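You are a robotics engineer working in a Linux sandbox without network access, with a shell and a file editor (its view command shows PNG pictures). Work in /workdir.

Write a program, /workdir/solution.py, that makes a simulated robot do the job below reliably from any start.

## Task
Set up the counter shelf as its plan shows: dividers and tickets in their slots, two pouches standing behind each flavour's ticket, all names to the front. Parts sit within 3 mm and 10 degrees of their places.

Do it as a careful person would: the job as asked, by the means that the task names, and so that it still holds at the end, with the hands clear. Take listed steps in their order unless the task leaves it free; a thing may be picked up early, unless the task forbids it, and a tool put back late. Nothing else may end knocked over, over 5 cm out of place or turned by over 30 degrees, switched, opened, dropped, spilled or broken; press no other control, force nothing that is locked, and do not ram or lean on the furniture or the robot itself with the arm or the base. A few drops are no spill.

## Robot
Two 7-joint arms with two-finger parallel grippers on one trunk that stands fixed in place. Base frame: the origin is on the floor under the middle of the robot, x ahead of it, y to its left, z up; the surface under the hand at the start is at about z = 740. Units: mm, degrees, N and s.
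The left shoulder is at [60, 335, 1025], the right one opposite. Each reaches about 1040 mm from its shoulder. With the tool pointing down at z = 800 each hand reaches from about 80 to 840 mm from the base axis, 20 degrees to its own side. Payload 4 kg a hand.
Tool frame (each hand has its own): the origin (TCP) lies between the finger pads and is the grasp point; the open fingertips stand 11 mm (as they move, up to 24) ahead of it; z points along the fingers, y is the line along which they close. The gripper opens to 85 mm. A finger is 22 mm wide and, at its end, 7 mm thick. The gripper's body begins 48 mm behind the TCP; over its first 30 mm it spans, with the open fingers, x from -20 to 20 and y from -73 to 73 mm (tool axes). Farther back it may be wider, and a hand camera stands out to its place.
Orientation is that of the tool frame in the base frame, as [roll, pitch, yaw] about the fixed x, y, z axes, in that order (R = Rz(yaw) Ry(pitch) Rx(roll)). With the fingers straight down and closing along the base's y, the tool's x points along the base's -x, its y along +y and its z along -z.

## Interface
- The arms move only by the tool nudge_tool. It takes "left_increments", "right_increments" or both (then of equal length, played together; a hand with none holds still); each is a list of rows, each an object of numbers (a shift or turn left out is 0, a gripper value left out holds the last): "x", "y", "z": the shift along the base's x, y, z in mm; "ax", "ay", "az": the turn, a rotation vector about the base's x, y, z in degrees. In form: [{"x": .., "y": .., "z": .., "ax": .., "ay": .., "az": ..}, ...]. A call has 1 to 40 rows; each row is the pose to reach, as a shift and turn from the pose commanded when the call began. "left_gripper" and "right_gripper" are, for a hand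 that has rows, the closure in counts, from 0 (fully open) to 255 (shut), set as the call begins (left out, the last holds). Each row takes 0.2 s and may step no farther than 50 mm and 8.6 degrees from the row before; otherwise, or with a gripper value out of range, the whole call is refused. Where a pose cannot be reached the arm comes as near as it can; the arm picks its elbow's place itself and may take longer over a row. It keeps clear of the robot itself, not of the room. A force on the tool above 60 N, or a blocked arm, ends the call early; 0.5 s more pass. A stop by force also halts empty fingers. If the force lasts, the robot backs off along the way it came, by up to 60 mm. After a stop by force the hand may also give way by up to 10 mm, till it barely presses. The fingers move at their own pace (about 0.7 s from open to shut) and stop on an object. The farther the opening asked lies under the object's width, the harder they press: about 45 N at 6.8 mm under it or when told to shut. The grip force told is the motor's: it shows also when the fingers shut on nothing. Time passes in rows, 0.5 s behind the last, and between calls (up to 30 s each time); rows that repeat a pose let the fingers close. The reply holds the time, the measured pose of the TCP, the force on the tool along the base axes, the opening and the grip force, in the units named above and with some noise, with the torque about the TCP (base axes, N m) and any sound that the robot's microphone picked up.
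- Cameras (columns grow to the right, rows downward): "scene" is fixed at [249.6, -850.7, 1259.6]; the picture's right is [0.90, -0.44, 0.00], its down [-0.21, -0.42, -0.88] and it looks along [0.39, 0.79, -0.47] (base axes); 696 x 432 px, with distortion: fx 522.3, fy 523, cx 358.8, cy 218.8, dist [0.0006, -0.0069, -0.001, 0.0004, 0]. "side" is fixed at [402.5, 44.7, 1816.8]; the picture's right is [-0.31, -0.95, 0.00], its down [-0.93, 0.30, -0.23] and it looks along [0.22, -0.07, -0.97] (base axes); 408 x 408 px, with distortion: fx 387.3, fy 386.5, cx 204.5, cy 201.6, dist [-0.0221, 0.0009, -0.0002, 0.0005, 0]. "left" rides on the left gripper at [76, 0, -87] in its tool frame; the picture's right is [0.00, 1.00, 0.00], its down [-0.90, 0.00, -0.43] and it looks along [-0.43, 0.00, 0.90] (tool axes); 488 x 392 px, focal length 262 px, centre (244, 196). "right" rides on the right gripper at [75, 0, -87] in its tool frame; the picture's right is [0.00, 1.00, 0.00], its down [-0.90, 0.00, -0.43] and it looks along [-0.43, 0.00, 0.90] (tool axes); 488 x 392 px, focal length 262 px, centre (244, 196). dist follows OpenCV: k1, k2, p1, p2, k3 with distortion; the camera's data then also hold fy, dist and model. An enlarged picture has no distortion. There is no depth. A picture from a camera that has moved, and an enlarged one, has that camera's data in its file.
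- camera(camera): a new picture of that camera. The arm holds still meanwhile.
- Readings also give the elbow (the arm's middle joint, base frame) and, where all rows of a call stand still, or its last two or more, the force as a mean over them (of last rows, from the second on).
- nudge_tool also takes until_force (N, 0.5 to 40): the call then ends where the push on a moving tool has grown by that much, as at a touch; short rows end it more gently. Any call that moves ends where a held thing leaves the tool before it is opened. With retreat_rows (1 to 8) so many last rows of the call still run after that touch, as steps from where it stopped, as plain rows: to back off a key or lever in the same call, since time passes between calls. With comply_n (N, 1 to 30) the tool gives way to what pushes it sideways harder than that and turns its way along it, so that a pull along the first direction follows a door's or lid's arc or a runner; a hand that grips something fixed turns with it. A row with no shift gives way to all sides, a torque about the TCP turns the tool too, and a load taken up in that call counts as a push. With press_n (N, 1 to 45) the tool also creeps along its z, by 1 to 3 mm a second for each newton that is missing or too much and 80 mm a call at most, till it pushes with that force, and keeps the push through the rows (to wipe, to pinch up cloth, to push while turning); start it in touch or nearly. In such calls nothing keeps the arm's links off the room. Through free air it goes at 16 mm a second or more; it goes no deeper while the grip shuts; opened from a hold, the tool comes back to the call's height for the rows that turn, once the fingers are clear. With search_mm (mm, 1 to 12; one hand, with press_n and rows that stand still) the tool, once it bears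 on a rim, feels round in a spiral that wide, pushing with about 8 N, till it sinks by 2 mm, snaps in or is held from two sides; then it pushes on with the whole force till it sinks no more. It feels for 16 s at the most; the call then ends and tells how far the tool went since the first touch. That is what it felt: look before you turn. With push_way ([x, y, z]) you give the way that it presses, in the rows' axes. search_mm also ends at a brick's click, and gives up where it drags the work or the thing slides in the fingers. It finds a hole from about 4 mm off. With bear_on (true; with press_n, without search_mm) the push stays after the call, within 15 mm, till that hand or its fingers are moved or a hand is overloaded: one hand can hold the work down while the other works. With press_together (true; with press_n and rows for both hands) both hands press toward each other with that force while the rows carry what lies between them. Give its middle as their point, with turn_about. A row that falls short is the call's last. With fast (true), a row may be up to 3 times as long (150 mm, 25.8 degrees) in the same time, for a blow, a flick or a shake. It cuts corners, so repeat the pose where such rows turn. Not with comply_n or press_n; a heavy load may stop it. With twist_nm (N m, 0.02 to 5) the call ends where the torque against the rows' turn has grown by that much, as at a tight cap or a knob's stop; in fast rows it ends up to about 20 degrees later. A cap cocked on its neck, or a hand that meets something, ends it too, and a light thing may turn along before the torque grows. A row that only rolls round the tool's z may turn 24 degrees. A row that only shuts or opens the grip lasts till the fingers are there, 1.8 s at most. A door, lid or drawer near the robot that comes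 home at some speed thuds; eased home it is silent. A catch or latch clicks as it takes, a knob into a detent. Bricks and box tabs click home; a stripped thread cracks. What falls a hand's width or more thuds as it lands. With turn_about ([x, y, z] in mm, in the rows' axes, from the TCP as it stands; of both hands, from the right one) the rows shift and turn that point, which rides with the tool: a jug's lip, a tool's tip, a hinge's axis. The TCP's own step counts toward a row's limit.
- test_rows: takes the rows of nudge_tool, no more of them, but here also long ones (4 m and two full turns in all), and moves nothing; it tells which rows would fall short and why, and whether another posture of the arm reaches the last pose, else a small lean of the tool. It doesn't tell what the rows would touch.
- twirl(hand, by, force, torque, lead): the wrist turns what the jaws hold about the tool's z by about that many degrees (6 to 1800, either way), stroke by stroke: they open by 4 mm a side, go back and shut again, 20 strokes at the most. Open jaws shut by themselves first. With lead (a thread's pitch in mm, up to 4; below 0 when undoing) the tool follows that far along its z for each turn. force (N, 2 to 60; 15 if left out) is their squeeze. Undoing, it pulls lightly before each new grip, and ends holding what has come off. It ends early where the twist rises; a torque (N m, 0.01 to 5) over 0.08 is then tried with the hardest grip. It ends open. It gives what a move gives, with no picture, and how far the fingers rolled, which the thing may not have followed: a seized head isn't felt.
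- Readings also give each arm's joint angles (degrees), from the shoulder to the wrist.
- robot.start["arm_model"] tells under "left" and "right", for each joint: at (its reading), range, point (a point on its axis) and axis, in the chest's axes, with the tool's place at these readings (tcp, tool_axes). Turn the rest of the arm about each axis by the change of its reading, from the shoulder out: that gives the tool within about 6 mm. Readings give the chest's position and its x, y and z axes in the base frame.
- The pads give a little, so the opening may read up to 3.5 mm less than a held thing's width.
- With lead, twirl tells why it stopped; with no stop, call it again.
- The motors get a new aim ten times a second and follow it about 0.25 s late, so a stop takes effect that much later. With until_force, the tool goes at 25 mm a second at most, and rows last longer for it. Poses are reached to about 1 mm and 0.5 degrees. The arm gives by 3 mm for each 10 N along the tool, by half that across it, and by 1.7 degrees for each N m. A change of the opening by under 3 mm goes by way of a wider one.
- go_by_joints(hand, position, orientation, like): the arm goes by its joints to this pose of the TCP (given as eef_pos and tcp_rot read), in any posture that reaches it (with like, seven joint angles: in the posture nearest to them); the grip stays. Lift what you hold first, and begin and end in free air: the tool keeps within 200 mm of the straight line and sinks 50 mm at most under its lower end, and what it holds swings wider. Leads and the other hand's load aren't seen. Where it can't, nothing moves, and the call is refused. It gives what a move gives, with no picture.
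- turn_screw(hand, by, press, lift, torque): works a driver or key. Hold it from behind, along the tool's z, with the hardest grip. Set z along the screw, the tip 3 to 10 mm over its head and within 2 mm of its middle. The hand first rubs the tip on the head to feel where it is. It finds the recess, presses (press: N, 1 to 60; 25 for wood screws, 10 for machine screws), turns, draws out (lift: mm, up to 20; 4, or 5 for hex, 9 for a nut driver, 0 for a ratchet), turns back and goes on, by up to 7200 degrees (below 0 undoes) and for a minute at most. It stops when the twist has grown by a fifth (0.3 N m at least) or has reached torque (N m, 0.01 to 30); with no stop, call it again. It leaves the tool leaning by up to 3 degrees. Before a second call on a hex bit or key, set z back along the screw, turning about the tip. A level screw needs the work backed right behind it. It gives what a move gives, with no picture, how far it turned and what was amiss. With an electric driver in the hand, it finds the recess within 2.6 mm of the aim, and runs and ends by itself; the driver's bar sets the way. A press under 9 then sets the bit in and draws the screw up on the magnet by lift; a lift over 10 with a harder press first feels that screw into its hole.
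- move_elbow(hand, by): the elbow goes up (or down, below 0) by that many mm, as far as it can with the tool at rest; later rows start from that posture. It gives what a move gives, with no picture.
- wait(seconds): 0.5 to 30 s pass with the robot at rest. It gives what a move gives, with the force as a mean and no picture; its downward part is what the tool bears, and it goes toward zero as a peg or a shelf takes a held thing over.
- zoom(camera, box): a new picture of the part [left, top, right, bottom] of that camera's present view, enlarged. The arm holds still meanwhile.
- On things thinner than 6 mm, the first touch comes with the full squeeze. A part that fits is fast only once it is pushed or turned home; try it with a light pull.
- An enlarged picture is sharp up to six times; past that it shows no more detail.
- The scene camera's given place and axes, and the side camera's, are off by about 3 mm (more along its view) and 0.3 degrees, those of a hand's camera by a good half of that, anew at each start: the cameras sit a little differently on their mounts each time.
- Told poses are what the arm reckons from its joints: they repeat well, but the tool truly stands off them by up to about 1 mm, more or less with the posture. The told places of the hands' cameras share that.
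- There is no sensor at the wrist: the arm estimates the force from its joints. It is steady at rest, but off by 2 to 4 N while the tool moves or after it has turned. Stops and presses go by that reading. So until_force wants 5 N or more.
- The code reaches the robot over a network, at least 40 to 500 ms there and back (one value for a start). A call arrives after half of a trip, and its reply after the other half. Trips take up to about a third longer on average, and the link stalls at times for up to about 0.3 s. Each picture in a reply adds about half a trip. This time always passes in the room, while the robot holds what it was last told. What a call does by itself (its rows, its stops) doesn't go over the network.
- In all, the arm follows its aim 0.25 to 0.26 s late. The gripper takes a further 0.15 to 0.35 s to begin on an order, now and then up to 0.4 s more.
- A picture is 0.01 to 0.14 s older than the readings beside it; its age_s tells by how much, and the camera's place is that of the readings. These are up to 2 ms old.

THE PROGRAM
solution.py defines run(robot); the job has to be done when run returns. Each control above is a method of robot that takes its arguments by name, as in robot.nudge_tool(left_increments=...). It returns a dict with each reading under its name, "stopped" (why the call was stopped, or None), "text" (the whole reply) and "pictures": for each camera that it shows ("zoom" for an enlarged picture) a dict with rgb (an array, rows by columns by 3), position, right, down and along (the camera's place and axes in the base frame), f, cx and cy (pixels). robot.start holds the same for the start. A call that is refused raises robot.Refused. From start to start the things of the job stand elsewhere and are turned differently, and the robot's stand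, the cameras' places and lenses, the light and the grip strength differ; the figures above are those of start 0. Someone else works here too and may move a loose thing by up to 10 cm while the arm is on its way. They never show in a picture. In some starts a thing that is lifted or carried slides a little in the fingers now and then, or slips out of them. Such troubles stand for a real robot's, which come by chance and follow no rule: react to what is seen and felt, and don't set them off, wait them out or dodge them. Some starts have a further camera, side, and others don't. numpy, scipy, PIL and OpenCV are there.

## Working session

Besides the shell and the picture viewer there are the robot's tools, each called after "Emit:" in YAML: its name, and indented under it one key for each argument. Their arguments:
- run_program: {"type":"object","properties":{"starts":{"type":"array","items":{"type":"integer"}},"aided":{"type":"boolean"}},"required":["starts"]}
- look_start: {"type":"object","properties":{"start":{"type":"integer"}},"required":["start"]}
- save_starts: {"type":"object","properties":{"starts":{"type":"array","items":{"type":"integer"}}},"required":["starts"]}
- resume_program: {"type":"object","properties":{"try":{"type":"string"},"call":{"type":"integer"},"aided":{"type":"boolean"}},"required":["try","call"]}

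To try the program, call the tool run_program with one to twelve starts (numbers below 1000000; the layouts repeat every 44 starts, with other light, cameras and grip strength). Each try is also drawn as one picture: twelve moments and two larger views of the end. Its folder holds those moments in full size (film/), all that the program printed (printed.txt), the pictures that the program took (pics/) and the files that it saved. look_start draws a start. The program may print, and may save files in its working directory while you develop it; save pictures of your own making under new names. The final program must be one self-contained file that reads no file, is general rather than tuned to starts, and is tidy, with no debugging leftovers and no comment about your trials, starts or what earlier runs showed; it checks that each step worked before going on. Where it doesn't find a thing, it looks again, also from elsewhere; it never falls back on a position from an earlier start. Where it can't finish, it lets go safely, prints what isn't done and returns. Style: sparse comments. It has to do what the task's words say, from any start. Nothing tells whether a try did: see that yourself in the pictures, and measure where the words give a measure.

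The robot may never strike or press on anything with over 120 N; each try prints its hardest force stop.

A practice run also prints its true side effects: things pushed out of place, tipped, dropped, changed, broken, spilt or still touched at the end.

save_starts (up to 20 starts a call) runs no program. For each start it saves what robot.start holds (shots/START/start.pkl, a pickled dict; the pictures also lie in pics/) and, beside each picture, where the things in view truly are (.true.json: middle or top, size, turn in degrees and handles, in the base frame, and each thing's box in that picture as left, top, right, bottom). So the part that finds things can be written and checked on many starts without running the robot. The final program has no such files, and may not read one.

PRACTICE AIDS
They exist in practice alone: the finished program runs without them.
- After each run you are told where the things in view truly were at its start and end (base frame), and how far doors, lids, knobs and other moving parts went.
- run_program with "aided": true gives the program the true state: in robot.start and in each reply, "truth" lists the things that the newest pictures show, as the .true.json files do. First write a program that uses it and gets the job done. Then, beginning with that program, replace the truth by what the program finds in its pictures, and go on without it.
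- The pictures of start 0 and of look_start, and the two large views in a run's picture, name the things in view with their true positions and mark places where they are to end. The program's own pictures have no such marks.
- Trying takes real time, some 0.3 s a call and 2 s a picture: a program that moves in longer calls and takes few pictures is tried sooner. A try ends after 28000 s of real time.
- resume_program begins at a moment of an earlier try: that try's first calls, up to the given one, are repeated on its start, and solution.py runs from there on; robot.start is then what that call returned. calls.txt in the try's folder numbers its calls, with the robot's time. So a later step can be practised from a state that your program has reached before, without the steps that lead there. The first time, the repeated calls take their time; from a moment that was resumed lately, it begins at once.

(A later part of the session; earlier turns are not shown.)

```bash
cd /workdir/dev; cat p3_vision.py
```

```text
# ---------------------------------------------------------------- vision

WOOD = np.array([150, 116, 80], np.float32)
LEAST_TINTS, TINT_STEPS = np.float32([2.8, -0.6, -0.8]), np.float32([0.12, 0.014, 0.014])
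TINT_COUNTS = (24, 115, 150)
Fit = namedtuple('Fit', 'pose support count')


def tints(rgb):
    red, green, blue = np.moveaxis(np.log(rgb + 12), -1, 0)
    return np.stack([np.log(rgb.mean(-1) + 12), red - green, green - blue], -1)


def balance(rgb):
    """The gains that give the table, which fills most of the picture, its known colour."""
    colours = rgb.reshape(-1, 3)
    _, red, yellow = tints(colours).T
    wooden = (red > 0.06) & (yellow > 0.15)
    return WOOD / np.median(colours[wooden], 0) if wooden.mean() > 0.02 else np.float32(1)


@functools.cache
def colour_chart():
    """The likelihood of each ink over a grid of tints, in light and, for the loose things, in shade."""
    grid = np.moveaxis(np.indices(TINT_COUNTS, np.float32), 0, -1) * TINT_STEPS + LEAST_TINTS
    chart = np.zeros(TINT_COUNTS + (len(COLOURS),), np.float32)
    for name, values in COLOURS.items():
        mean, spreads = np.float32(values).reshape(2, 3)
        scaling = np.float32(turn('x', np.degrees(np.arctan2(mean[2], mean[1])))[:3, :3] / spreads)
        for share, *offset in LIGHTINGS[:1] if name in GROUNDS else LIGHTINGS:
            scaled = (grid - mean - np.float32(offset)) @ scaling
            chart[..., INK[name]] += share * (1 + dot(scaled, scaled) / 5) ** -4 * np.sqrt(5e-4 / spreads.prod())
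    return chart.reshape(-1, len(COLOURS))


def likeness(rgb):
    """How likely each colour is under each ink (last axis)."""
    cells = np.moveaxis((tints(rgb) - LEAST_TINTS) / TINT_STEPS + 0.5, -1, 0).astype(int)
    return colour_chart()[np.ravel_multi_index(cells, TINT_COUNTS, mode='clip')]


class View:
    """A picture with its camera's pose and the parts of the robot that may hide things."""

    def __init__(self, picture, pose, gain, robot):
        self.rgb = cv2.GaussianBlur(picture['rgb'].astype(np.float32) * gain, (0, 0), 0.7)
        self.pose, self.robot = pose, robot
        self.focal, self.centre = picture['f'], np.array([picture['cx'], picture['cy']]) - 0.5
        self.size = np.array(self.rgb.shape[1::-1])

    @property
    def eye(self):
        return self.pose[:3, 3]

    def project(self, points):
        local = (points - self.eye) @ self.pose[:3, :3]
        depth = np.maximum(local[..., 2], 1)
        return local[..., :2] / depth[..., None] * self.focal + self.centre, depth

    def rays(self, pixels):
        return np.c_[(pixels - self.centre) / self.focal, np.ones(len(pixels))] @ self.pose[:3, :3].T

    def contains(self, pixels):
        return ((pixels >= 3) & (pixels < self.size - 4)).all(-1)

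    def sample(self, pixels):
        flat = pixels.astype(np.float32).reshape(len(pixels), -1, 2)
        found = cv2.remap(self.rgb, flat, None, cv2.INTER_LINEAR, borderMode=cv2.BORDER_REPLICATE)
        return found.reshape(pixels.shape[:-1] + (3,))

    def sees(self, points, cover):
        seen = self.contains(self.project(points)[0])
        seen[seen] = (self.robot + cover).hit(self.eye, points[seen] - self.eye) > 1
        return seen

    def visible_outline(self, shape, pose, cover):
        outline = shape.outline
        sight = unit(apply(inv(pose), self.eye) - outline.points)
        printed = dot(outline.normals, outline.beyond) < -0.99
        chosen = np.nonzero((dot(outline.normals, sight) > 0.3 * printed)
                            & (dot(outline.beyond, sight) <= 0))[0]
        if shape.hollow:
            cover = cover + shape.boxes.at(pose).grown(-0.2)
        return chosen[self.sees(apply(pose, outline.points[chosen]), cover)]

    def find_edges(self, shape, pose, chosen, reach):
        """For outline points: the plane through the eye and the edge seen near each, and its worth."""
        outline, each = shape.outline, np.arange(len(chosen))
        points = apply(pose, outline.points[chosen])
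        pixels, depth = self.project(points)
        along = unit(self.project(points + outline.tangents[chosen] @ pose[:3, :3].T)[0] - pixels)
        stride = np.clip(reach * self.focal / depth / 12, 0.6, 4)[:, None]
        outward = np.c_[-along[:, 1], along[:, 0]] * stride
        across = pixels[:, None] + np.arange(-17, 18)[:, None] * outward[:, None]
        beside = np.arange(-2, 3)[:, None] * (along * np.maximum(stride, 1))[:, None, None]
        profile = self.sample(across[:, :, None] + beside).mean(2)

        before, after = profile[:, 2:-6] + profile[:, 3:-5], profile[:, 5:-3] + profile[:, 6:-2]
        change = (after - before) / ((after + before) / 2 + 50)
        grey = change.mean(-1)
        contrast = np.sqrt(grey ** 2 + 3 * ((change - grey[..., None]) ** 2).sum(-1))
        slope = norm(after - before, axis=-1)

        alike = likeness(profile)
        own = np.sqrt(alike[each, :, outline.inks[chosen]] / (alike.max(-1) + 0.003))
        own = (own[:, :-3] + own[:, 1:-2] + own[:, 2:-1] + own[:, 3:]) / 4
        inside, outside = own[:, :-7], own[:, 7:]
        worth = np.tanh(np.maximum(contrast[:, 1:-1] - 0.02, 0) / 0.13)
        worth *= 0.1 + 0.4 * inside + 0.6 * np.maximum(inside - outside, 0)
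        worth *= (slope[:, 1:-1] >= slope[:, :-2]) & (slope[:, 1:-1] >= slope[:, 2:])
        mm = np.arange(-12, 13) * stride * (depth / self.focal)[:, None]
        best = (worth * np.exp(-0.7 * (mm / reach) ** 2)).argmax(1)
        left, peak, right = (slope[each, best + k] for k in range(3))
        offset = best - 12 + np.clip((right - left) / (4 * peak - 2 * left - 2 * right + 1e-6), -1, 1)
        pixels = pixels + offset[:, None] * outward
        planes = unit(np.cross(self.rays(pixels), self.rays(pixels + 10 * along)))
        return planes, worth[each, best], depth / self.focal


def fit_outline(views, shape, start, cover, freedom, axes=None, reaches=(6, 4, 2.5, 1.5, 1.5)):
    """Moves a shape onto the edges in the views; freedom is its expected play along and about the axes."""
    if axes is None:
        axes = shift(*apply(start, shape.middle))
    stiffness = np.diag(1 / np.square(freedom))
    step, pose, back = np.zeros(6), start, inv(axes)
    for reach in reaches:
        found = []
        for view in views:
            chosen = view.visible_outline(shape, pose, cover)
            if len(chosen):
                planes, worth, grain = view.find_edges(shape, pose, chosen, reach)
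                doubt = np.hypot(0.5, norm(pose[:3, 3] - view.eye) / 800)
                trust = 1 / (1 + 4 * grain ** 2 + doubt ** 2 * len(chosen) / 8)
                found.append((shape.outline.points[chosen], planes, planes @ view.eye, worth, grain, trust))
        if not found:
            return Fit(start, 0.0, 0)
        model, planes, levels, worth, grain, trust = map(np.concatenate, zip(*found))
        for scale in (reach, reach / 2, reach / 3, reach / 3):
            points = apply(pose, model)
            misses = dot(points, planes) - levels
            normals = planes @ axes[:3, :3]
            slopes = np.c_[normals, np.radians(np.cross(apply(back, points) - step[:3], normals))]
            weighted = slopes.T * trust * worth / (1 + (misses / (scale + grain / 2)) ** 2) ** 2
            step -= np.linalg.solve(weighted @ slopes + stiffness, weighted @ misses + stiffness @ step)
            pose = axes @ motion(step) @ back @ start
    misses = dot(apply(pose, model), planes) - levels
    agreeing = np.minimum(worth / 0.35, 1) * np.exp(-(misses / (1.1 + grain)) ** 2)
    return Fit(pose, agreeing.mean(), len(model))


def fit_widely(views, shape, start, cover, freedom, stride, axes=None, rounds=1):
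    """Like fit_outline, but also tries starts a stride aside along the first two axes."""
    ways = np.eye(3)[:2] if axes is None else axes[:3, :2].T
    best = Fit(start, -1.0, 0)
    for _ in range(rounds):
        before = best
        for step in itertools.product((0, -stride, stride), repeat=2):
            fit = fit_outline(views, shape, shift(*step @ ways) @ before.pose, cover, freedom, axes,
                              (stride, stride / 2))
            if fit.support > best.support + 0.02:
                best = fit
        if best is before:
            break
    return fit_outline(views, shape, best.pose, cover, freedom, axes, (3, 2, 1.5))


def fit_pads(view, pads, tool):
    outline = pads.outline
    inward = np.cross(outline.normals, outline.tangents) * 0.8
    offsets = np.mgrid[-6:6.1:0.75, -6:6.1:0.75, -10:10.1:2].reshape(3, -1).T @ view.pose[:3, :3].T
    inside, outside = (tints(view.sample(view.project(apply(tool, points) + offsets[:, None])[0]))[..., 0]
                       for points in (outline.points + inward, outline.points - inward))
    behind_tips = outline.points[:, 2] < 0
    best = np.clip(inside - outside, -1, 0.8)[:, behind_tips].sum(1).argmax()
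    return fit_outline([view], pads, shift(*offsets[best]) @ tool, Boxes(),
                       (10, 10, 20, 0.05, 0.05, 3), view.pose, (1.5, 1, 1))


class Evidence:
    """For each pixel of a view and each ink: how much better than the background it explains the pixel."""

    def __init__(self, view, table):
        self.view = view
        self.columns, rows = view.size // 2
        self.rays = view.rays(np.mgrid[:rows, :self.columns].reshape(2, -1)[::-1].T * 2 + 0.5)
        small = cv2.resize(view.rgb[:2 * rows, :2 * self.columns], None, fx=0.5, fy=0.5)
        self.alike = likeness(small.reshape(-1, 3))
        self.free = view.robot.hit(view.eye, self.rays)
        anything, on_table = self.alike.max(1), np.isfinite(table.hit(view.eye, self.rays))
        self.alike[:, [INK['steel'], INK['walnut']]] += 0.08 * anything[:, None]
        self.rival = np.where(on_table, self.alike[:, INK['wood']], anything) + 0.12 * anything + 0.003

    def add(self, boxes, colours=COLOURS):
        """Makes boxes part of the background, as far as they show one of the colours."""
        depth = boxes.hit(self.view.eye, self.rays)
        shown = np.nonzero(depth < self.free)[0]
        alike = self.alike[shown][:, [INK[colour] for colour in colours]].max(1)
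        self.rival[shown] = np.maximum(self.rival[shown], 1.12 * alike)
        self.free = np.minimum(self.free, depth + 6)

    def gain(self, cells, inks):
        return np.clip(np.log((self.alike[cells, inks] + 0.002) / self.rival[cells]), -2, 2) / 2

    def score(self, skin, poses):
        """The evidence for a skin at each pose, and the area seen."""
        scores, view = np.zeros((2, len(poses))), self.view
        pixels, depth = view.project(poses[:, :3, 3])
        margin = norm(skin.points, axis=1).max() * view.focal / depth[:, None]
        shown = (abs(pixels - view.size / 2) < view.size / 2 + margin).all(1)
        turns = poses[shown, :3, :3].transpose(0, 2, 1)
        points = skin.points @ turns + poses[shown, None, :3, 3]
        pixels, depth = view.project(points)
        seen = view.contains(pixels)
        cells = ((pixels + 0.5) / 2).astype(int)
        cells = (cells[..., 1] * self.columns + cells[..., 0]) * seen
        sight = turns @ unit(view.eye - points.mean(1))[..., None]
        areas = np.maximum(sight[..., 0] @ skin.normals.T, 0) * skin.areas
        areas *= seen & (depth < self.free[cells])
        scores[:, shown] = dot(areas, self.gain(cells, skin.inks)), areas.sum(1)
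        return scores

    def proposals(self, shape, floors, count, rng):
        """Resting poses that put some patch of the skin on a pixel of its colour."""
        skin, stances = shape.skin, np.array([shape.resting(stance, 0) for stance in shape.stances])
        poses = motion(rng.uniform(0, 360, (count, 1)) * np.eye(6)[5]) @ rng.choice(stances, count)
        patches, cells = rng.integers(len(skin.inks), size=count), np.zeros(count, int)
        for ink in np.unique(skin.inks):
            chance = np.maximum(self.gain(slice(None), ink), 0.01) ** 2 * (self.rays[:, 2] < -0.25)
            chance = np.cumsum(chance * (self.free > 150), dtype=float)
            chosen = skin.inks[patches] == ink
            cells[chosen] = np.searchsorted(chance, rng.uniform(0, chance[-1], chosen.sum()))
        rays, eye = self.rays[cells], self.view.eye
        poses[:, 2, 3] += TABLE_Z + rng.choice(floors, count)
        points = dot(poses[:, :3, :3], skin.points[patches, None]) + poses[:, :3, 3]
        poses[:, :3, 3] += eye + rays * (points[:, 2:] - eye[2]) / rays[:, 2:] - points
        return poses[dot(dot(poses[:, :3, :3], skin.normals[patches, None]), rays) < 0]


def varied(poses, middles, scores, count):
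    """The indices of good poses, sparing those much like a better one."""
    order = np.argsort(-scores)[:900]
    apart, turns = cdist(middles[order], middles[order]), poses[order, :3, :3].reshape(-1, 9)
    same_spot = np.tril(apart < 50, -1)
    same_pose = same_spot & (apart < 15) & (turns @ turns.T > 2.75)
    ranks = (1 + np.arange(len(order))) * (1 + same_spot.sum(1)) * (1 + same_pose.sum(1) * 40 / count) ** 2
    return order[np.argsort(ranks)[:count]]


def search(shape, evidences, rng):
    """The poses at which a shape's colours fit the views best."""
    floors = (0,) if shape.hollow else (0, 0, 4, 10, 20, 45)
    poses = np.concatenate([evidence.proposals(shape, floors, max(1500, 6000 // len(evidences)), rng)
                            for evidence in evidences])
    patches = rng.permutation(len(shape.skin.inks))[:140]
    skin = Skin(*(part[patches] for part in shape.skin))
    for spread, kept in ((12, 150), (9, 100), (7, 80), (5, 60), (4, 50), (3, 40), (2, 30), (0, 7)):
        middles = poses[:, :3, :3] @ shape.middle + poses[:, :3, 3]
        scores = sum(evidence.score(skin, poses)[0] for evidence in evidences)
        scores -= abs(scores) * np.interp(shape.lowest(poses) - TABLE_Z, (15, 55, 110), (0, 0.15, 1))
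        best = varied(poses, middles, scores, kept)
        if not spread or not len(best):
            return list(poses[best])
        parents = np.repeat(best, 8)
        steps = rng.normal(0, spread, (len(parents), 6)) * (0.7, 0.7, 0.5, 1.2, 1.2, 1.2)
        steps[::8] = 0
        steps[::1 if shape.hollow else 2, 2:5] = 0
        poses = poses[parents]
        poses[:, :3, 3] -= middles[parents]
        poses = motion(steps) @ poses
        poses[:, :3, 3] += middles[parents]
        poses[:, 2, 3] += np.maximum(TABLE_Z - shape.lowest(poses), 0)
```

```bash
cd /workdir/dev; cat p4_arm.py p5_counter.py
```

```text
# ---------------------------------------------------------------- arms

FORWARD = turn('x', 180)
UPPER_ARM, FOREARM, WRIST_TO_TCP = 421.0, 314.4, 309.5
FULLY_OPEN = 85.2


class Setback(Exception):
    """A step didn't work as planned."""


def swing_and_twist(pose):
    """The tool's lean from straight down, and its turn from having the camera ahead."""
    z = pose[:3, 2]
    swing = unit(np.cross(-UP, z)) * angle(-UP, z)
    x = Rotation.from_rotvec(-swing, degrees=True).apply(pose[:3, 0])
    return swing, np.degrees(np.arctan2(x[1], x[0]))


def camera_pose(picture):
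    pose = shift(*picture['position'])
    axes = np.c_[picture['right'], picture['down'], picture['along']]
    pose[:3, :3] = Rotation.from_matrix(axes).as_matrix()
    return pose


class Rig:
    """The robot and its latest readings."""

    def __init__(self, robot):
        self.robot, self.reading = robot, robot.start
        self.arms = left, right = Arm(self, 'left'), Arm(self, 'right')
        left.other, right.other = right, left

    def call(self, control, **arguments):
        try:
            self.reading = getattr(self.robot, control)(**arguments)
        except self.robot.Refused as refusal:
            raise Setback(str(refusal)) from refusal


class Arm:
    def __init__(self, rig, name):
        self.rig, self.name = rig, name
        self.side = 1 if name == 'left' else -1
        self.senses = np.array([-self.side, 1, self.side, 1, self.side, 1, self.side])
        start = rig.reading
        shoulder = np.array(start['arm_model'][name]['point'][1])
        self.shoulder = start['chest position'] + shoulder @ np.array(start['chest axes'])
        self.error, self.opening = np.eye(4), FULLY_OPEN
        self.aim = self.pose
        self.other = self.load = self.grasp = None
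        self.camera = Camera(self, start['pictures'][name])

    def read(self, what):
        return np.array(self.rig.reading[f'{self.name}_{what}'])

    @property
    def pose(self):
        return self.error @ shift(*self.read('eef_pos')) @ turn('xyz', self.read('tcp_rot'))

    @property
    def width(self):
        return float(self.read('gripper_width'))

    @property
    def holding(self):
        return self.width > self.opening + 1.2

    def correct(self, error=np.eye(4)):
        """Takes in how far the tool is seen to stand off its readings."""
        self.error, self.aim = error, error @ inv(self.error) @ self.aim

    def joints(self):
        return np.array([self.pose[:3, 3], apply(self.pose, (0, 0, -WRIST_TO_TCP)), self.read('elbow')])

    def boxes(self):
        _, wrist, elbow = self.joints()
        return (hand_boxes(round(self.width)).at(self.pose) + bar(wrist, elbow, 48, 48)
                + bar(elbow, self.shoulder, 50, 50))

    def pose_at(self, angles):
        angles = angles * self.senses
        return (shift(*self.shoulder) @ turn('ZYZ', angles[:3]) @ shift(z=UPPER_ARM) @ turn('y', angles[3])
                @ shift(z=FOREARM) @ turn('ZYZ', angles[4:] + (0, 0, 180)) @ shift(z=WRIST_TO_TCP))

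    def posture(self, poses):
        """The joint angles that reach poses with the elbow up."""
        x, y, z, tcp = np.moveaxis(poses[..., :3, :], -1, 0)
        line = tcp - WRIST_TO_TCP * z - self.shoulder
        reach, way = norm(line, axis=-1, keepdims=True), unit(line)
        hinge = unit(np.cross(UP, way))
        along = (UPPER_ARM ** 2 - FOREARM ** 2 + reach ** 2) / (2 * reach)
        upper = along * way + np.sqrt(np.maximum(UPPER_ARM ** 2 - along ** 2, 0)) * np.cross(way, hinge)
        fore = unit(line - upper)
        sines = (line[..., 1], dot(np.cross(UP, upper), hinge), 0, dot(np.cross(upper, fore), hinge),
                 dot(z, hinge), norm(np.cross(fore, z), axis=-1), -dot(fore, y))
        cosines = (line[..., 0], upper[..., 2], 1, dot(upper, fore),
                   dot(z, np.cross(hinge, fore)), dot(fore, z), dot(fore, x))
        return np.degrees(np.stack(np.broadcast_arrays(*map(np.arctan2, sines, cosines)), -1)) * self.senses

    def strain(self, poses, by_joints=False):
        """How near poses take the arm to the ends of its joints or to a singular posture; inf where beyond."""
        _, lean, _, flex, _, bend, roll = np.moveaxis(self.posture(poses), -1, 0)
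        x, z = poses[..., :3, 0], poses[..., :3, 2]
        level_x = x - (z - UP) * x[..., 2:] / np.minimum(z[..., 2:] - 1, -0.1)
        twist = np.degrees(np.arctan2(level_x[..., 1], level_x[..., 0]))
        limits = [(flex, 52, 15), (flex, 118, 136), (bend, 95, 113), (abs(roll), 115, 160),
                  (abs(twist), 130, 160), (bend, 45, 18), (lean, 0, -15) if by_joints else (lean, 25, 8)]
        used = np.array([np.maximum((value - easy) / (end - easy), 0) for value, easy, end in limits])
        return np.where(used > 1, np.inf, 2 * used ** 2).sum(0)

    def raised(self, pose, height):
        """The pose at no less than that height, drawn in where it would be out of reach."""
        pose = shift(z=max(0, height - pose[2, 3])) @ pose
        line = apply(pose, (0, 0, -WRIST_TO_TCP)) - self.shoulder
        excess = norm(line[:2]) - np.sqrt(729 ** 2 - line[2] ** 2)
        return shift(*-max(excess, 0) * unit(line[:2])) @ pose

    def glide(self, poses, mm=40.0, degrees=7.5):
        """Evenly spaced poses along the legs between poses, without the first."""
        marks = [np.hstack([pose[:3, 3], *swing_and_twist(pose)]) for pose in poses]
        path = []
        for a, b in zip(marks, marks[1:]):
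            leg = b - a
            count = int(max(norm(leg[:3]) / mm, (norm(leg[3:6]) + abs(leg[6])) / degrees)) + 1
            for mark in np.linspace(a, b, count + 1)[1:]:
                path.append(motion(mark[:6]) @ turn('z', mark[6]) @ FORWARD)
        return path

    def rows(self, path):
        rows, spin, as_read = [], np.zeros(3), inv(self.error)
        for pose in path:
            step = step_between(as_read @ self.aim, as_read @ pose)
            if norm(step[3:] - spin) > 180:
                step[3:] -= 360 * unit(step[3:])
            spin = step[3:]
            rows.append(dict(zip(('x', 'y', 'z', 'ax', 'ay', 'az'), step.round(3).tolist())))
        return {f'{self.name}_increments': rows}

    def can_follow(self, poses):
        path = self.glide([self.aim, *poses], 200, 30)
        try:
            return 'every row is in reach' in self.rig.robot.test_rows(**self.rows(path))['text']
        except self.rig.robot.Refused:
            return False

    def follow(self, poses, mm=40.0, **options):
        """Moves through the poses; tells why it was stopped, if it was."""
        path = self.glide([self.aim, *poses, poses[-1]], mm)
        while path:
            part, path = path[:40], path[40:]
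            self.rig.call('nudge_tool', **self.rows(part), **options)
            if self.rig.reading['stopped'] or not near(self.pose, part[-1], 6, 3):
                self.aim = self.pose
                return self.rig.reading['stopped'] or 'the arm fell short'
            # The aim follows the readings only in part, as the joints stick by a little.
            drift = motion(step_between(part[-1], self.pose) / 4)
            self.aim = placed(drift @ part[-1], part[-1][:3, 3] + drift[:3, 3])
        return None

    def go(self, *poses, **options):
        stopped = self.follow(poses, **options)
        if stopped:
            raise Setback(f'{self.name} hand: {stopped}')

    def swing_path(self, start, end):
        """The poses that the tool passes as it goes by the joints, from a start above where it is."""
        angles = self.read('joint angles') + self.posture(start) - self.posture(self.aim)
        return [self.pose_at(between) for between in np.linspace(angles, self.posture(end), 40)]

    def swing(self, pose):
        """Goes to the pose by the joints, ending with the elbow up; tells whether it got there."""
        angles = Rotation.from_matrix(pose[:3, :3]).as_euler('xyz', degrees=True)
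        with suppress(Setback):
            self.rig.call('go_by_joints', hand=self.name, position=pose[:3, 3].tolist(),
                          orientation=angles.tolist(), like=self.posture(pose).tolist())
        self.aim = self.pose
        return near(self.aim, pose, 10, 4)

    def set_opening(self, width):
        self.opening = max(width, 0)
        counts = int(np.clip(round((FULLY_OPEN - width) / 0.336), 0, 255))
        self.rig.call('nudge_tool', **self.rows([self.aim] * 2), **{f'{self.name}_gripper': counts})


class Camera:
    """The camera on a hand."""

    def __init__(self, arm, picture):
        self.arm, self.gain, self.correction = arm, np.float32(1), np.eye(4)
        self.mount = inv(arm.pose) @ camera_pose(picture)
        self.wide = View(picture, self.mount, self.gain, Boxes())

    def look(self, points=None):
        """A new view, enlarged onto the points if any are given."""
        robot, arm = self.arm.rig.robot, self.arm
        if points is None:
            picture = robot.camera(camera=arm.name)['pictures'][arm.name]
        else:
            size = self.wide.size
            pixels = np.clip(self.wide.project(apply(inv(arm.pose), points))[0], 0, size)
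            half = size / 2 * max((np.ptp(pixels, axis=0) / size).max(), 1 / 6)
            middle = np.clip((pixels.min(0) + pixels.max(0)) / 2, half, size - half)
            box = np.r_[middle - half, middle + half].round().astype(int).tolist()
            picture = robot.zoom(camera=arm.name, box=box)['pictures']['zoom']
        hiding = (arm.boxes() + arm.other.boxes()).grown(1)
        return View(picture, arm.error @ camera_pose(picture) @ self.correction, self.gain, hiding)

    def balanced_look(self):
        """A wide view of the table, which also sets the colour balance of all later views."""
        view = self.look()
        gain = balance(view.rgb)
        view.rgb, self.gain = view.rgb * gain, self.gain * gain
        return view

    def calibrate(self):
        """Finds how the camera sits on its mount, from where it sees the open finger pads."""
        pads, tool = Pads(), self.arm.pose
        view = self.look(apply(tool, pads.outline.points * (1, 1.15, 1.3)))
        view.robot = Boxes()
        fit = fit_pads(view, pads, tool)
        if fit.support > 0.4:
            self.correction = inv(view.pose) @ tool @ inv(fit.pose) @ view.pose

    def facing(self, eye, target):
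        """The easiest pose of the tool that shows the target from the eye, above the fingers."""
        z = unit(target - eye)
        x = unit(np.cross(z, (1, 0, 0.5)))
        sight = shift(*eye)
        sight[:3, :3] = np.c_[x, np.cross(z, x), z]
        tools = np.array([sight @ turn('z', roll) @ turn('x', -12) @ inv(self.mount)
                          for roll in range(0, 360, 10)])
        twists = np.array([swing_and_twist(tool)[1] for tool in tools])
        leans = angle(tools[:, :3, 2], -UP)
        strains = self.arm.strain(tools, by_joints=True).clip(0, 20)
        return tools[np.argmin(strains + (twists / 150) ** 2 + (leans / 60) ** 2)]


# ---------------------------------------------------------------- the counter

SLIDING = (10, 10, 0.01, 0.01, 0.01, 10)
TUMBLING = (8, 8, 5, 10, 10, 10)
CAMERA_PLAY = (1.5, 1.5, 1.5, 0.3, 0.3, 0.3)
HELD_FAST = {Plate: (0.7, 0.4, 0.7, 0.3, 0.7, 0.3), Pouch: (2, 0.7, 1, 1, 3, 2)}
SLIPPED = {Plate: (8, 0.4, 8, 0.5, 12, 0.5), Pouch: (8, 0.7, 8, 3, 12, 5)}
FRAME_IN_SHADE = Boxes.spanning(*FRAME_WALLS, (-183, 183, -64, -63, 0, SHELF_Z), (-183, -182, -64, 64, 0, SHELF_Z),
                                (182, 183, -64, 64, 0, SHELF_Z)).grown(2)
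PLAN_COLUMNS = (-160, -95, -32, 31)


class Sighting(namedtuple('Sighting', 'pose edges colour area oddness')):
    """A fitted pose, how well edges and colours bear it out, and the share of the skin in view."""

    @property
    def merit(self):
        return self.edges + max(self.colour, -0.1) / 2 - self.oddness

    def credible(self, searches=0):
        """The longer a thing has been searched for, the poorer a sighting is followed up."""
        return self.merit > 0.55 - 0.07 * min(searches, 3) and self.area > 0.08


class Counter:
    """What is known of the things on the table; a pose of None means not found."""

    def __init__(self):
        self.rng = np.random.default_rng(0)
        self.table = self.front = None
        tray = tray_shape()
        self.card = Thing('plan', Fixture('white', [(-210, 210, 0, 2, 0, 297)]))
        self.frame, self.rack = Thing('frame', frame_shape()), Thing('rack', rack_shape())
        self.fixtures = [self.frame, self.rack, Thing('tray', tray), Thing('tray', tray)]
        self.shapes = {'divider': Divider()}
        for flavour, design in FLAVOURS.items():
            self.shapes[f'{flavour} ticket'] = Ticket(design.ticket)
            self.shapes[f'{flavour} pouch'] = Pouch(design)
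        self.order = list(FLAVOURS)
        self.loose = [Thing(name, self.shapes[name]) for name, _ in self.layout()]

    def layout(self):
        rows = list(zip(ROW_X, self.order))
        return ([('divider', shift(x, DIVIDER_Y, SHELF_Z) @ turn('z', 90)) for x in DIVIDER_X]
                + [(f'{flavour} ticket', shift(x, TICKET_Y, SHELF_Z)) for x, flavour in rows]
                + [(f'{flavour} pouch', shift(x, y, SHELF_Z))
                   for y in (BACK_CELL_Y, FRONT_CELL_Y) for x, flavour in rows])

    def places(self):
        return [Thing(name, self.shapes[name], self.frame.pose @ pose) for name, pose in self.layout()]

    def empty_places(self):
        return [place for place in self.places() if not any(thing.fills(place) for thing in self.loose)]

    def unplaced(self):
        """The things that are found, but not in a place of theirs."""
        places = self.places()
        return [thing for thing in self.loose if thing.pose is not None and not any(map(thing.fills, places))]

    def in_the_way(self, boxes, without=None):
        return [thing for thing in self.known(without)
                if thing in self.loose and thing.boxes().gap(boxes) < 0]

    def in_frame(self):
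        """The things in or on the frame, highest first."""
        room = Boxes.spanning((-180, 180, -66, 61, SHELF_Z, 150)).at(self.frame.pose)
        return sorted(self.in_the_way(room), key=lambda thing: -thing.middle()[2])

    def known(self, without=None):
        return [thing for thing in self.fixtures + self.loose
                if thing.pose is not None and thing is not without]

    def missing(self):
        return [thing for thing in self.fixtures + self.loose if thing.pose is None]

    def boxes(self, without=None):
        return sum((thing.boxes() for thing in self.known(without)), Boxes())

    def obstacles(self, without=None):
        depth, length, _ = self.table.halves[0]
        wall = Boxes.spanning((-length - 200, -length - 30, -500, 2 * depth, -100, 1000)).at(self.front)
        return self.boxes(without) + self.card.boxes().grown(8) + wall + self.table

    def floor(self, point):
        """The height of the flat surface under a point."""
        for fixture in self.fixtures:
            half = fixture.shape.boxes.halves[0]
            if fixture.pose is not None and (abs(apply(inv(fixture.pose), point)) < half)[:2].all():
                return TABLE_Z + 2 * half[2]
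        return TABLE_Z

    def settled(self, shape, pose):
        """The nearest pose in which the shape rests flat on what is under it."""
        up = max((pose[:3, :3] @ stance[2, :3] for stance in shape.stances), key=lambda way: way[2])
        middle = apply(pose, shape.middle)
        levelled = motion(np.r_[middle, unit(np.cross(up, UP)) * angle(up, UP)]) @ shift(*-middle) @ pose
        return shape.resting(levelled, self.floor(middle))

    def find_table(self, views):
        """Finds the table, the middle of its front edge and the plan card that stands on it."""
        grid = np.moveaxis(np.mgrid[0:1500:8, -1200:1200:8, TABLE_Z:TABLE_Z + 1][..., 0], 0, -1)
        wooden = np.zeros(grid.shape[:2], np.uint8)
        for view in views:
            pixels = view.project(grid)[0]
            wooden |= view.contains(pixels) & (likeness(view.sample(pixels)).argmax(-1) == INK['wood'])
        points = grid[cv2.morphologyEx(wooden, cv2.MORPH_OPEN, np.ones((7, 7))) > 0]
        if len(points) < 3000:
            return False
        (x0, y0, _), (x1, y1, _) = np.percentile(points, (0.3, 99.7), axis=0)
        self.table = Boxes.spanning((x0, x1, y0, y1, TABLE_Z - 30, TABLE_Z))
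        self.front = shift(x0, (y0 + y1) / 2, TABLE_Z) @ turn('z', -90)
        fits = [fit_outline(views, self.card.shape, self.front @ shift(x, y, 5) @ turn('x', -30),
                            Boxes(), (40, 40, 0.5, 0.2, 0.2, 5), reaches=(25, 15, 8, 4, 2))
                for x in range(-100, 101, 50) for y in range(500, 751, 40)]
        best = max(fits, key=lambda fit: fit.support)
        self.card.pose = best.pose
        return best.support > 0.4

    def read_plan(self, views):
        """Reads the order of the flavours from the colours of the plan's columns."""
        patch = np.array([(x, 0, z) for x in (-10, 0, 10) for z in (42, 69, 245, 255)])
        bands = [INK[design.band] for design in FLAVOURS.values()]
        votes = np.zeros((len(PLAN_COLUMNS), len(COLOURS)))
        for view, (column, x) in itertools.product(views, enumerate(PLAN_COLUMNS)):
            points = apply(self.card.pose, patch + (x, 0, 0))
            inks = likeness(view.sample(view.project(points)[0])).argmax(-1)
            np.add.at(votes[column], inks, view.sees(points, Boxes()))
        self.order = [list(FLAVOURS)[k] for k in linear_sum_assignment(-votes[:, bands])[1]]

    def fit_shelf(self, views, freedom, stride, axes=None, without=None):
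        """Fits the frame together with the plates that are seated in it."""
        frame, shelf, unplaced = self.frame, copy.copy(self.frame.shape), self.unplaced()
        outlines = [thing.outline(frame.pose) for thing in self.known(without)
                    if thing is frame or isinstance(thing.shape, Plate) and thing not in unplaced]
        shelf.outline = Outline(*map(np.concatenate, zip(*outlines)))
        return fit_widely(views, shelf, frame.pose, self.boxes(frame).grown(-0.2), freedom, stride, axes)

    def move_frame(self, pose):
        """Gives the frame a new pose; what is in it moves along."""
        move = pose @ inv(self.frame.pose)
        for thing in [*self.in_frame(), self.frame]:
            thing.pose = move @ thing.pose

    def anchor(self, arm, view, without=None):
        """Takes the error of the arm's pose out of its view, as far as the frame shows it."""
        view.pose = inv(arm.error) @ view.pose
        height = view.eye[2] - TABLE_Z
        fit = self.fit_shelf([view], CAMERA_PLAY, max(3, height / 100), view.pose, without)
        if fit.count > max(110, 0.7 * height) and fit.support > 0.45:
            arm.correct(self.frame.pose @ inv(fit.pose))
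        view.pose = arm.error @ view.pose
        return view

    def fit(self, thing, start, views, cover):
        """Fits a thing's outline, as resting flat unless the views speak against that."""
        shape = thing.shape
        if shape.hollow:
            return fit_outline(views, shape, start, cover, SLIDING)
        rest = self.settled(shape, start)
        free = Fit(start, 0.0, 0)
        if shape.distance(rest, start) > 1:
            free = fit_outline(views, shape, start, cover, TUMBLING, reaches=(8, 6, 4, 2.5, 1.5, 1.5))
            rest = self.settled(shape, free.pose)
            if shape.distance(rest, free.pose) > 12:
                return free
        flat = fit_outline(views, shape, rest, cover, SLIDING, reaches=(5, 2.5, 1.5))
        return flat if flat.support >= 0.85 * free.support else free

    def seats(self, shape):
        """The places in the frame and the rack that are made for a shape."""
        seats = [] if self.rack.pose is None else [self.rack.pose @ slot for slot in shape.slots]
        if self.frame.pose is not None:
            seats += [place.pose for place in self.places() if place.shape is shape]
        return seats

    def oddness(self, thing, pose):
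        """How much speaks against a pose before looking: that it floats, pierces or balances."""
        shape = thing.shape
        if shape.hollow:
            return 0.0
        offsets = [inv(seat) @ pose for seat in self.seats(shape)]
        seated = [offset for offset in offsets if abs(offset[1, 1]) > 0.98
                  and (abs(apply(offset, shape.middle) - shape.middle) < (25, 4, 35)).all()]
        flat = shape.distance(pose, self.settled(shape, pose)) < 1
        boxes, give = shape.boxes.at(pose), 5 if isinstance(shape, Pouch) else 1.5
        if seated and flat:
            pierces = self.in_the_way(boxes.grown(1 - give), thing)
            return 2.0 if pierces else 0.1 * (np.trace(seated[0]) < 3.8)
        steady = flat and (isinstance(shape, Pouch) or abs(pose[2, 1]) > 0.9)
        middle = apply(pose, shape.middle)
        gap = min(boxes.gap(self.boxes(thing) + self.table + self.card.boxes()), middle[2] - self.floor(middle))
        return 0.1 + 0.1 * (not steady) + np.interp(gap, (-give - 10, -give, 4, 8), (0.9, 0, 0, 0.3))

    def judge(self, thing, start, evidences):
        shape, cover, views = thing.shape, self.boxes(thing), [evidence.view for evidence in evidences]
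        fit = self.fit(thing, start, views, cover)
        oriented = shape.oriented(fit.pose, views, cover)
        if oriented is not fit.pose:
            fit = self.fit(thing, oriented, views, cover)
        sums = np.zeros(2)
        for evidence in evidences:
            seen = evidence.view.sees(apply(fit.pose, shape.skin.points), cover)
            if seen.any():
                sums += evidence.score(Skin(*(part[seen] for part in shape.skin)), fit.pose[None])[:, 0]
        refutations = sum(shape.distance(fit.pose, pose) < 10 for pose in thing.refuted)
        return Sighting(fit.pose, fit.support, sums[0] / (sums[1] + 1), sums[1] / shape.skin.areas.sum(),
                        self.oddness(thing, fit.pose) + 0.08 * refutations)

    def explain(self, evidences, things):
        for evidence, thing in itertools.product(evidences, things):
            if thing is self.card:
                evidence.add(thing.boxes().grown(4))
            elif thing.pose is not None:
                evidence.add(thing.boxes(), [thing.shape.colour] if thing.shape.hollow else COLOURS)
                if thing is self.frame:
                    evidence.add(FRAME_IN_SHADE.at(thing.pose), ('black', 'soot', 'brown'))

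    def evidences(self, views, things=()):
        evidences = [Evidence(view, self.table) for view in views]
        self.explain(evidences, [self.card, *things])
        return evidences

    def guesses(self, thing, evidences):
        shape, views = thing.shape, [evidence.view for evidence in evidences]
        starts = search(shape, evidences, self.rng)
        if not shape.hollow:
            return starts + thing.former + self.seats(shape)
        starts = [start @ turn('z', yaw) for start in starts[:2] for yaw in (0, 90, 180, 270)]
        return [fit_widely(views, shape, start, self.boxes(thing), (20, 20, 0.01, 0.01, 0.01, 10),
                           14, rounds=4).pose for start in starts if start[0, 1] > 0.7]

    def find(self, things, evidences, seated=False):
        """Gives poses to those of the things that have none, the clearest sightings first."""
        while lost := {thing.shape: thing for thing in things if thing.pose is None}:
            sightings = [(self.judge(thing, start, evidences), shape) for shape, thing in lost.items()
                         for start in (self.seats(shape) if seated else self.guesses(thing, evidences))]
            sightings.sort(key=lambda pair: -pair[0].merit)
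            least = 0.7 if seated else 0
            found = False
            for sighting, shape in sightings:
                thing = next((thing for thing in things if thing.shape is shape and thing.pose is None), None)
                if (thing and sighting.credible(thing.searches) and sighting.merit > least
                        and not (seated and sighting.oddness)
                        and self.judge(thing, sighting.pose, evidences).merit > sighting.merit - 0.12):
                    thing.pose, found, least = sighting.pose, True, max(least, 0.7)
                    self.explain(evidences, [thing])
            if seated or not found:
                return

    def confirm(self, things, evidences, tolerance):
        """Updates the poses that are off by more than the tolerance, and forgets those not borne out."""
        for thing in [thing for thing in things if thing.pose is not None]:
            sighting = self.judge(thing, thing.pose, evidences)
            if sighting.area > 0.12 and sighting.merit < (0.25 if sighting.oddness else 0.35):
                thing.forget()
            elif sighting.credible() and thing.shape.distance(sighting.pose, thing.pose) > tolerance:
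                thing.pose = sighting.pose
        self.explain(evidences, things)

    def take_stock(self, views, tolerance, searching=False):
        evidences = self.evidences(views, [self.frame])
        self.confirm(self.fixtures[1:], evidences, tolerance)
        if searching:
            self.find(self.fixtures, evidences)
        self.confirm(self.loose, evidences, tolerance)
        if searching:
            self.find(self.loose, evidences, seated=True)
            for kind in (Pouch, Plate):
                self.find([thing for thing in self.loose if isinstance(thing.shape, kind)], evidences)
            for thing in self.missing():
                thing.searches += 1

    def sight(self, thing, views):
        """The thing where it was taken to be, unless it shows better nearby, or clearly better elsewhere."""
        evidences = self.evidences(views, self.known(thing))
        nearby = fit_widely(views, thing.shape, thing.pose, self.boxes(thing), SLIDING, 6, rounds=2)
        starts = [thing.pose, nearby.pose, *self.guesses(thing, evidences)]
        sightings = [self.judge(thing, start, evidences) for start in starts]
        sightings[2:] = [other for other in sightings[2:] if other.credible() and other.area > sightings[0].area / 2]
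        merits = np.array([sighting.merit for sighting in sightings])
        merits[:2] += 0.2, 0.17
        return sightings[merits.argmax()]

    def close_views(self, thing, arm):
        return [self.anchor(hand, hand.camera.look(thing.surroundings(margin)), thing)
                for hand, margin in ((arm, 30), (arm.other, 50))]

    def look_at(self, thing, arm):
        """Measures a resting thing with the hand close by; forgets its pose if it isn't there."""
        sighting = self.sight(thing, self.close_views(thing, arm))
        if sighting.merit + sighting.oddness < 0.3:
            thing.forget(refuted=True)
            raise Setback(f"the {thing.name} isn't where it was")
        thing.pose = sighting.pose

    def look_at_load(self, arm):
        """Measures how the load sits in the fingers."""
        thing = arm.load
        kind = Pouch if isinstance(thing.shape, Pouch) else Plate
        thing.pose = arm.pose @ inv(arm.grasp.tool)
        views = self.close_views(thing, arm)
        tool, hold, cover = arm.pose, inv(arm.grasp.tool), self.boxes(thing)
        pads = tool @ shift(z=fingertip(arm.width) - 8)
        firm = fit_outline(views, thing.shape, tool @ hold, cover, HELD_FAST[kind], pads, (4, 2.5, 1.5, 1.5))
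        slips = [fit_outline(views, thing.shape, pads @ shift(z=z) @ turn('y', tilt) @ inv(pads) @ tool @ hold,
                             cover, SLIPPED[kind], pads, (8, 6, 4, 2.5, 1.5, 1.5))
                 for z in (0, 7) for tilt in (0, -12, 12)]
        slipped = max(slips, key=lambda fit: fit.support)
        best = slipped if slipped.support > firm.support + 0.08 else firm
        thing.pose, arm.grasp = best.pose, arm.grasp._replace(tool=inv(best.pose) @ tool)
```

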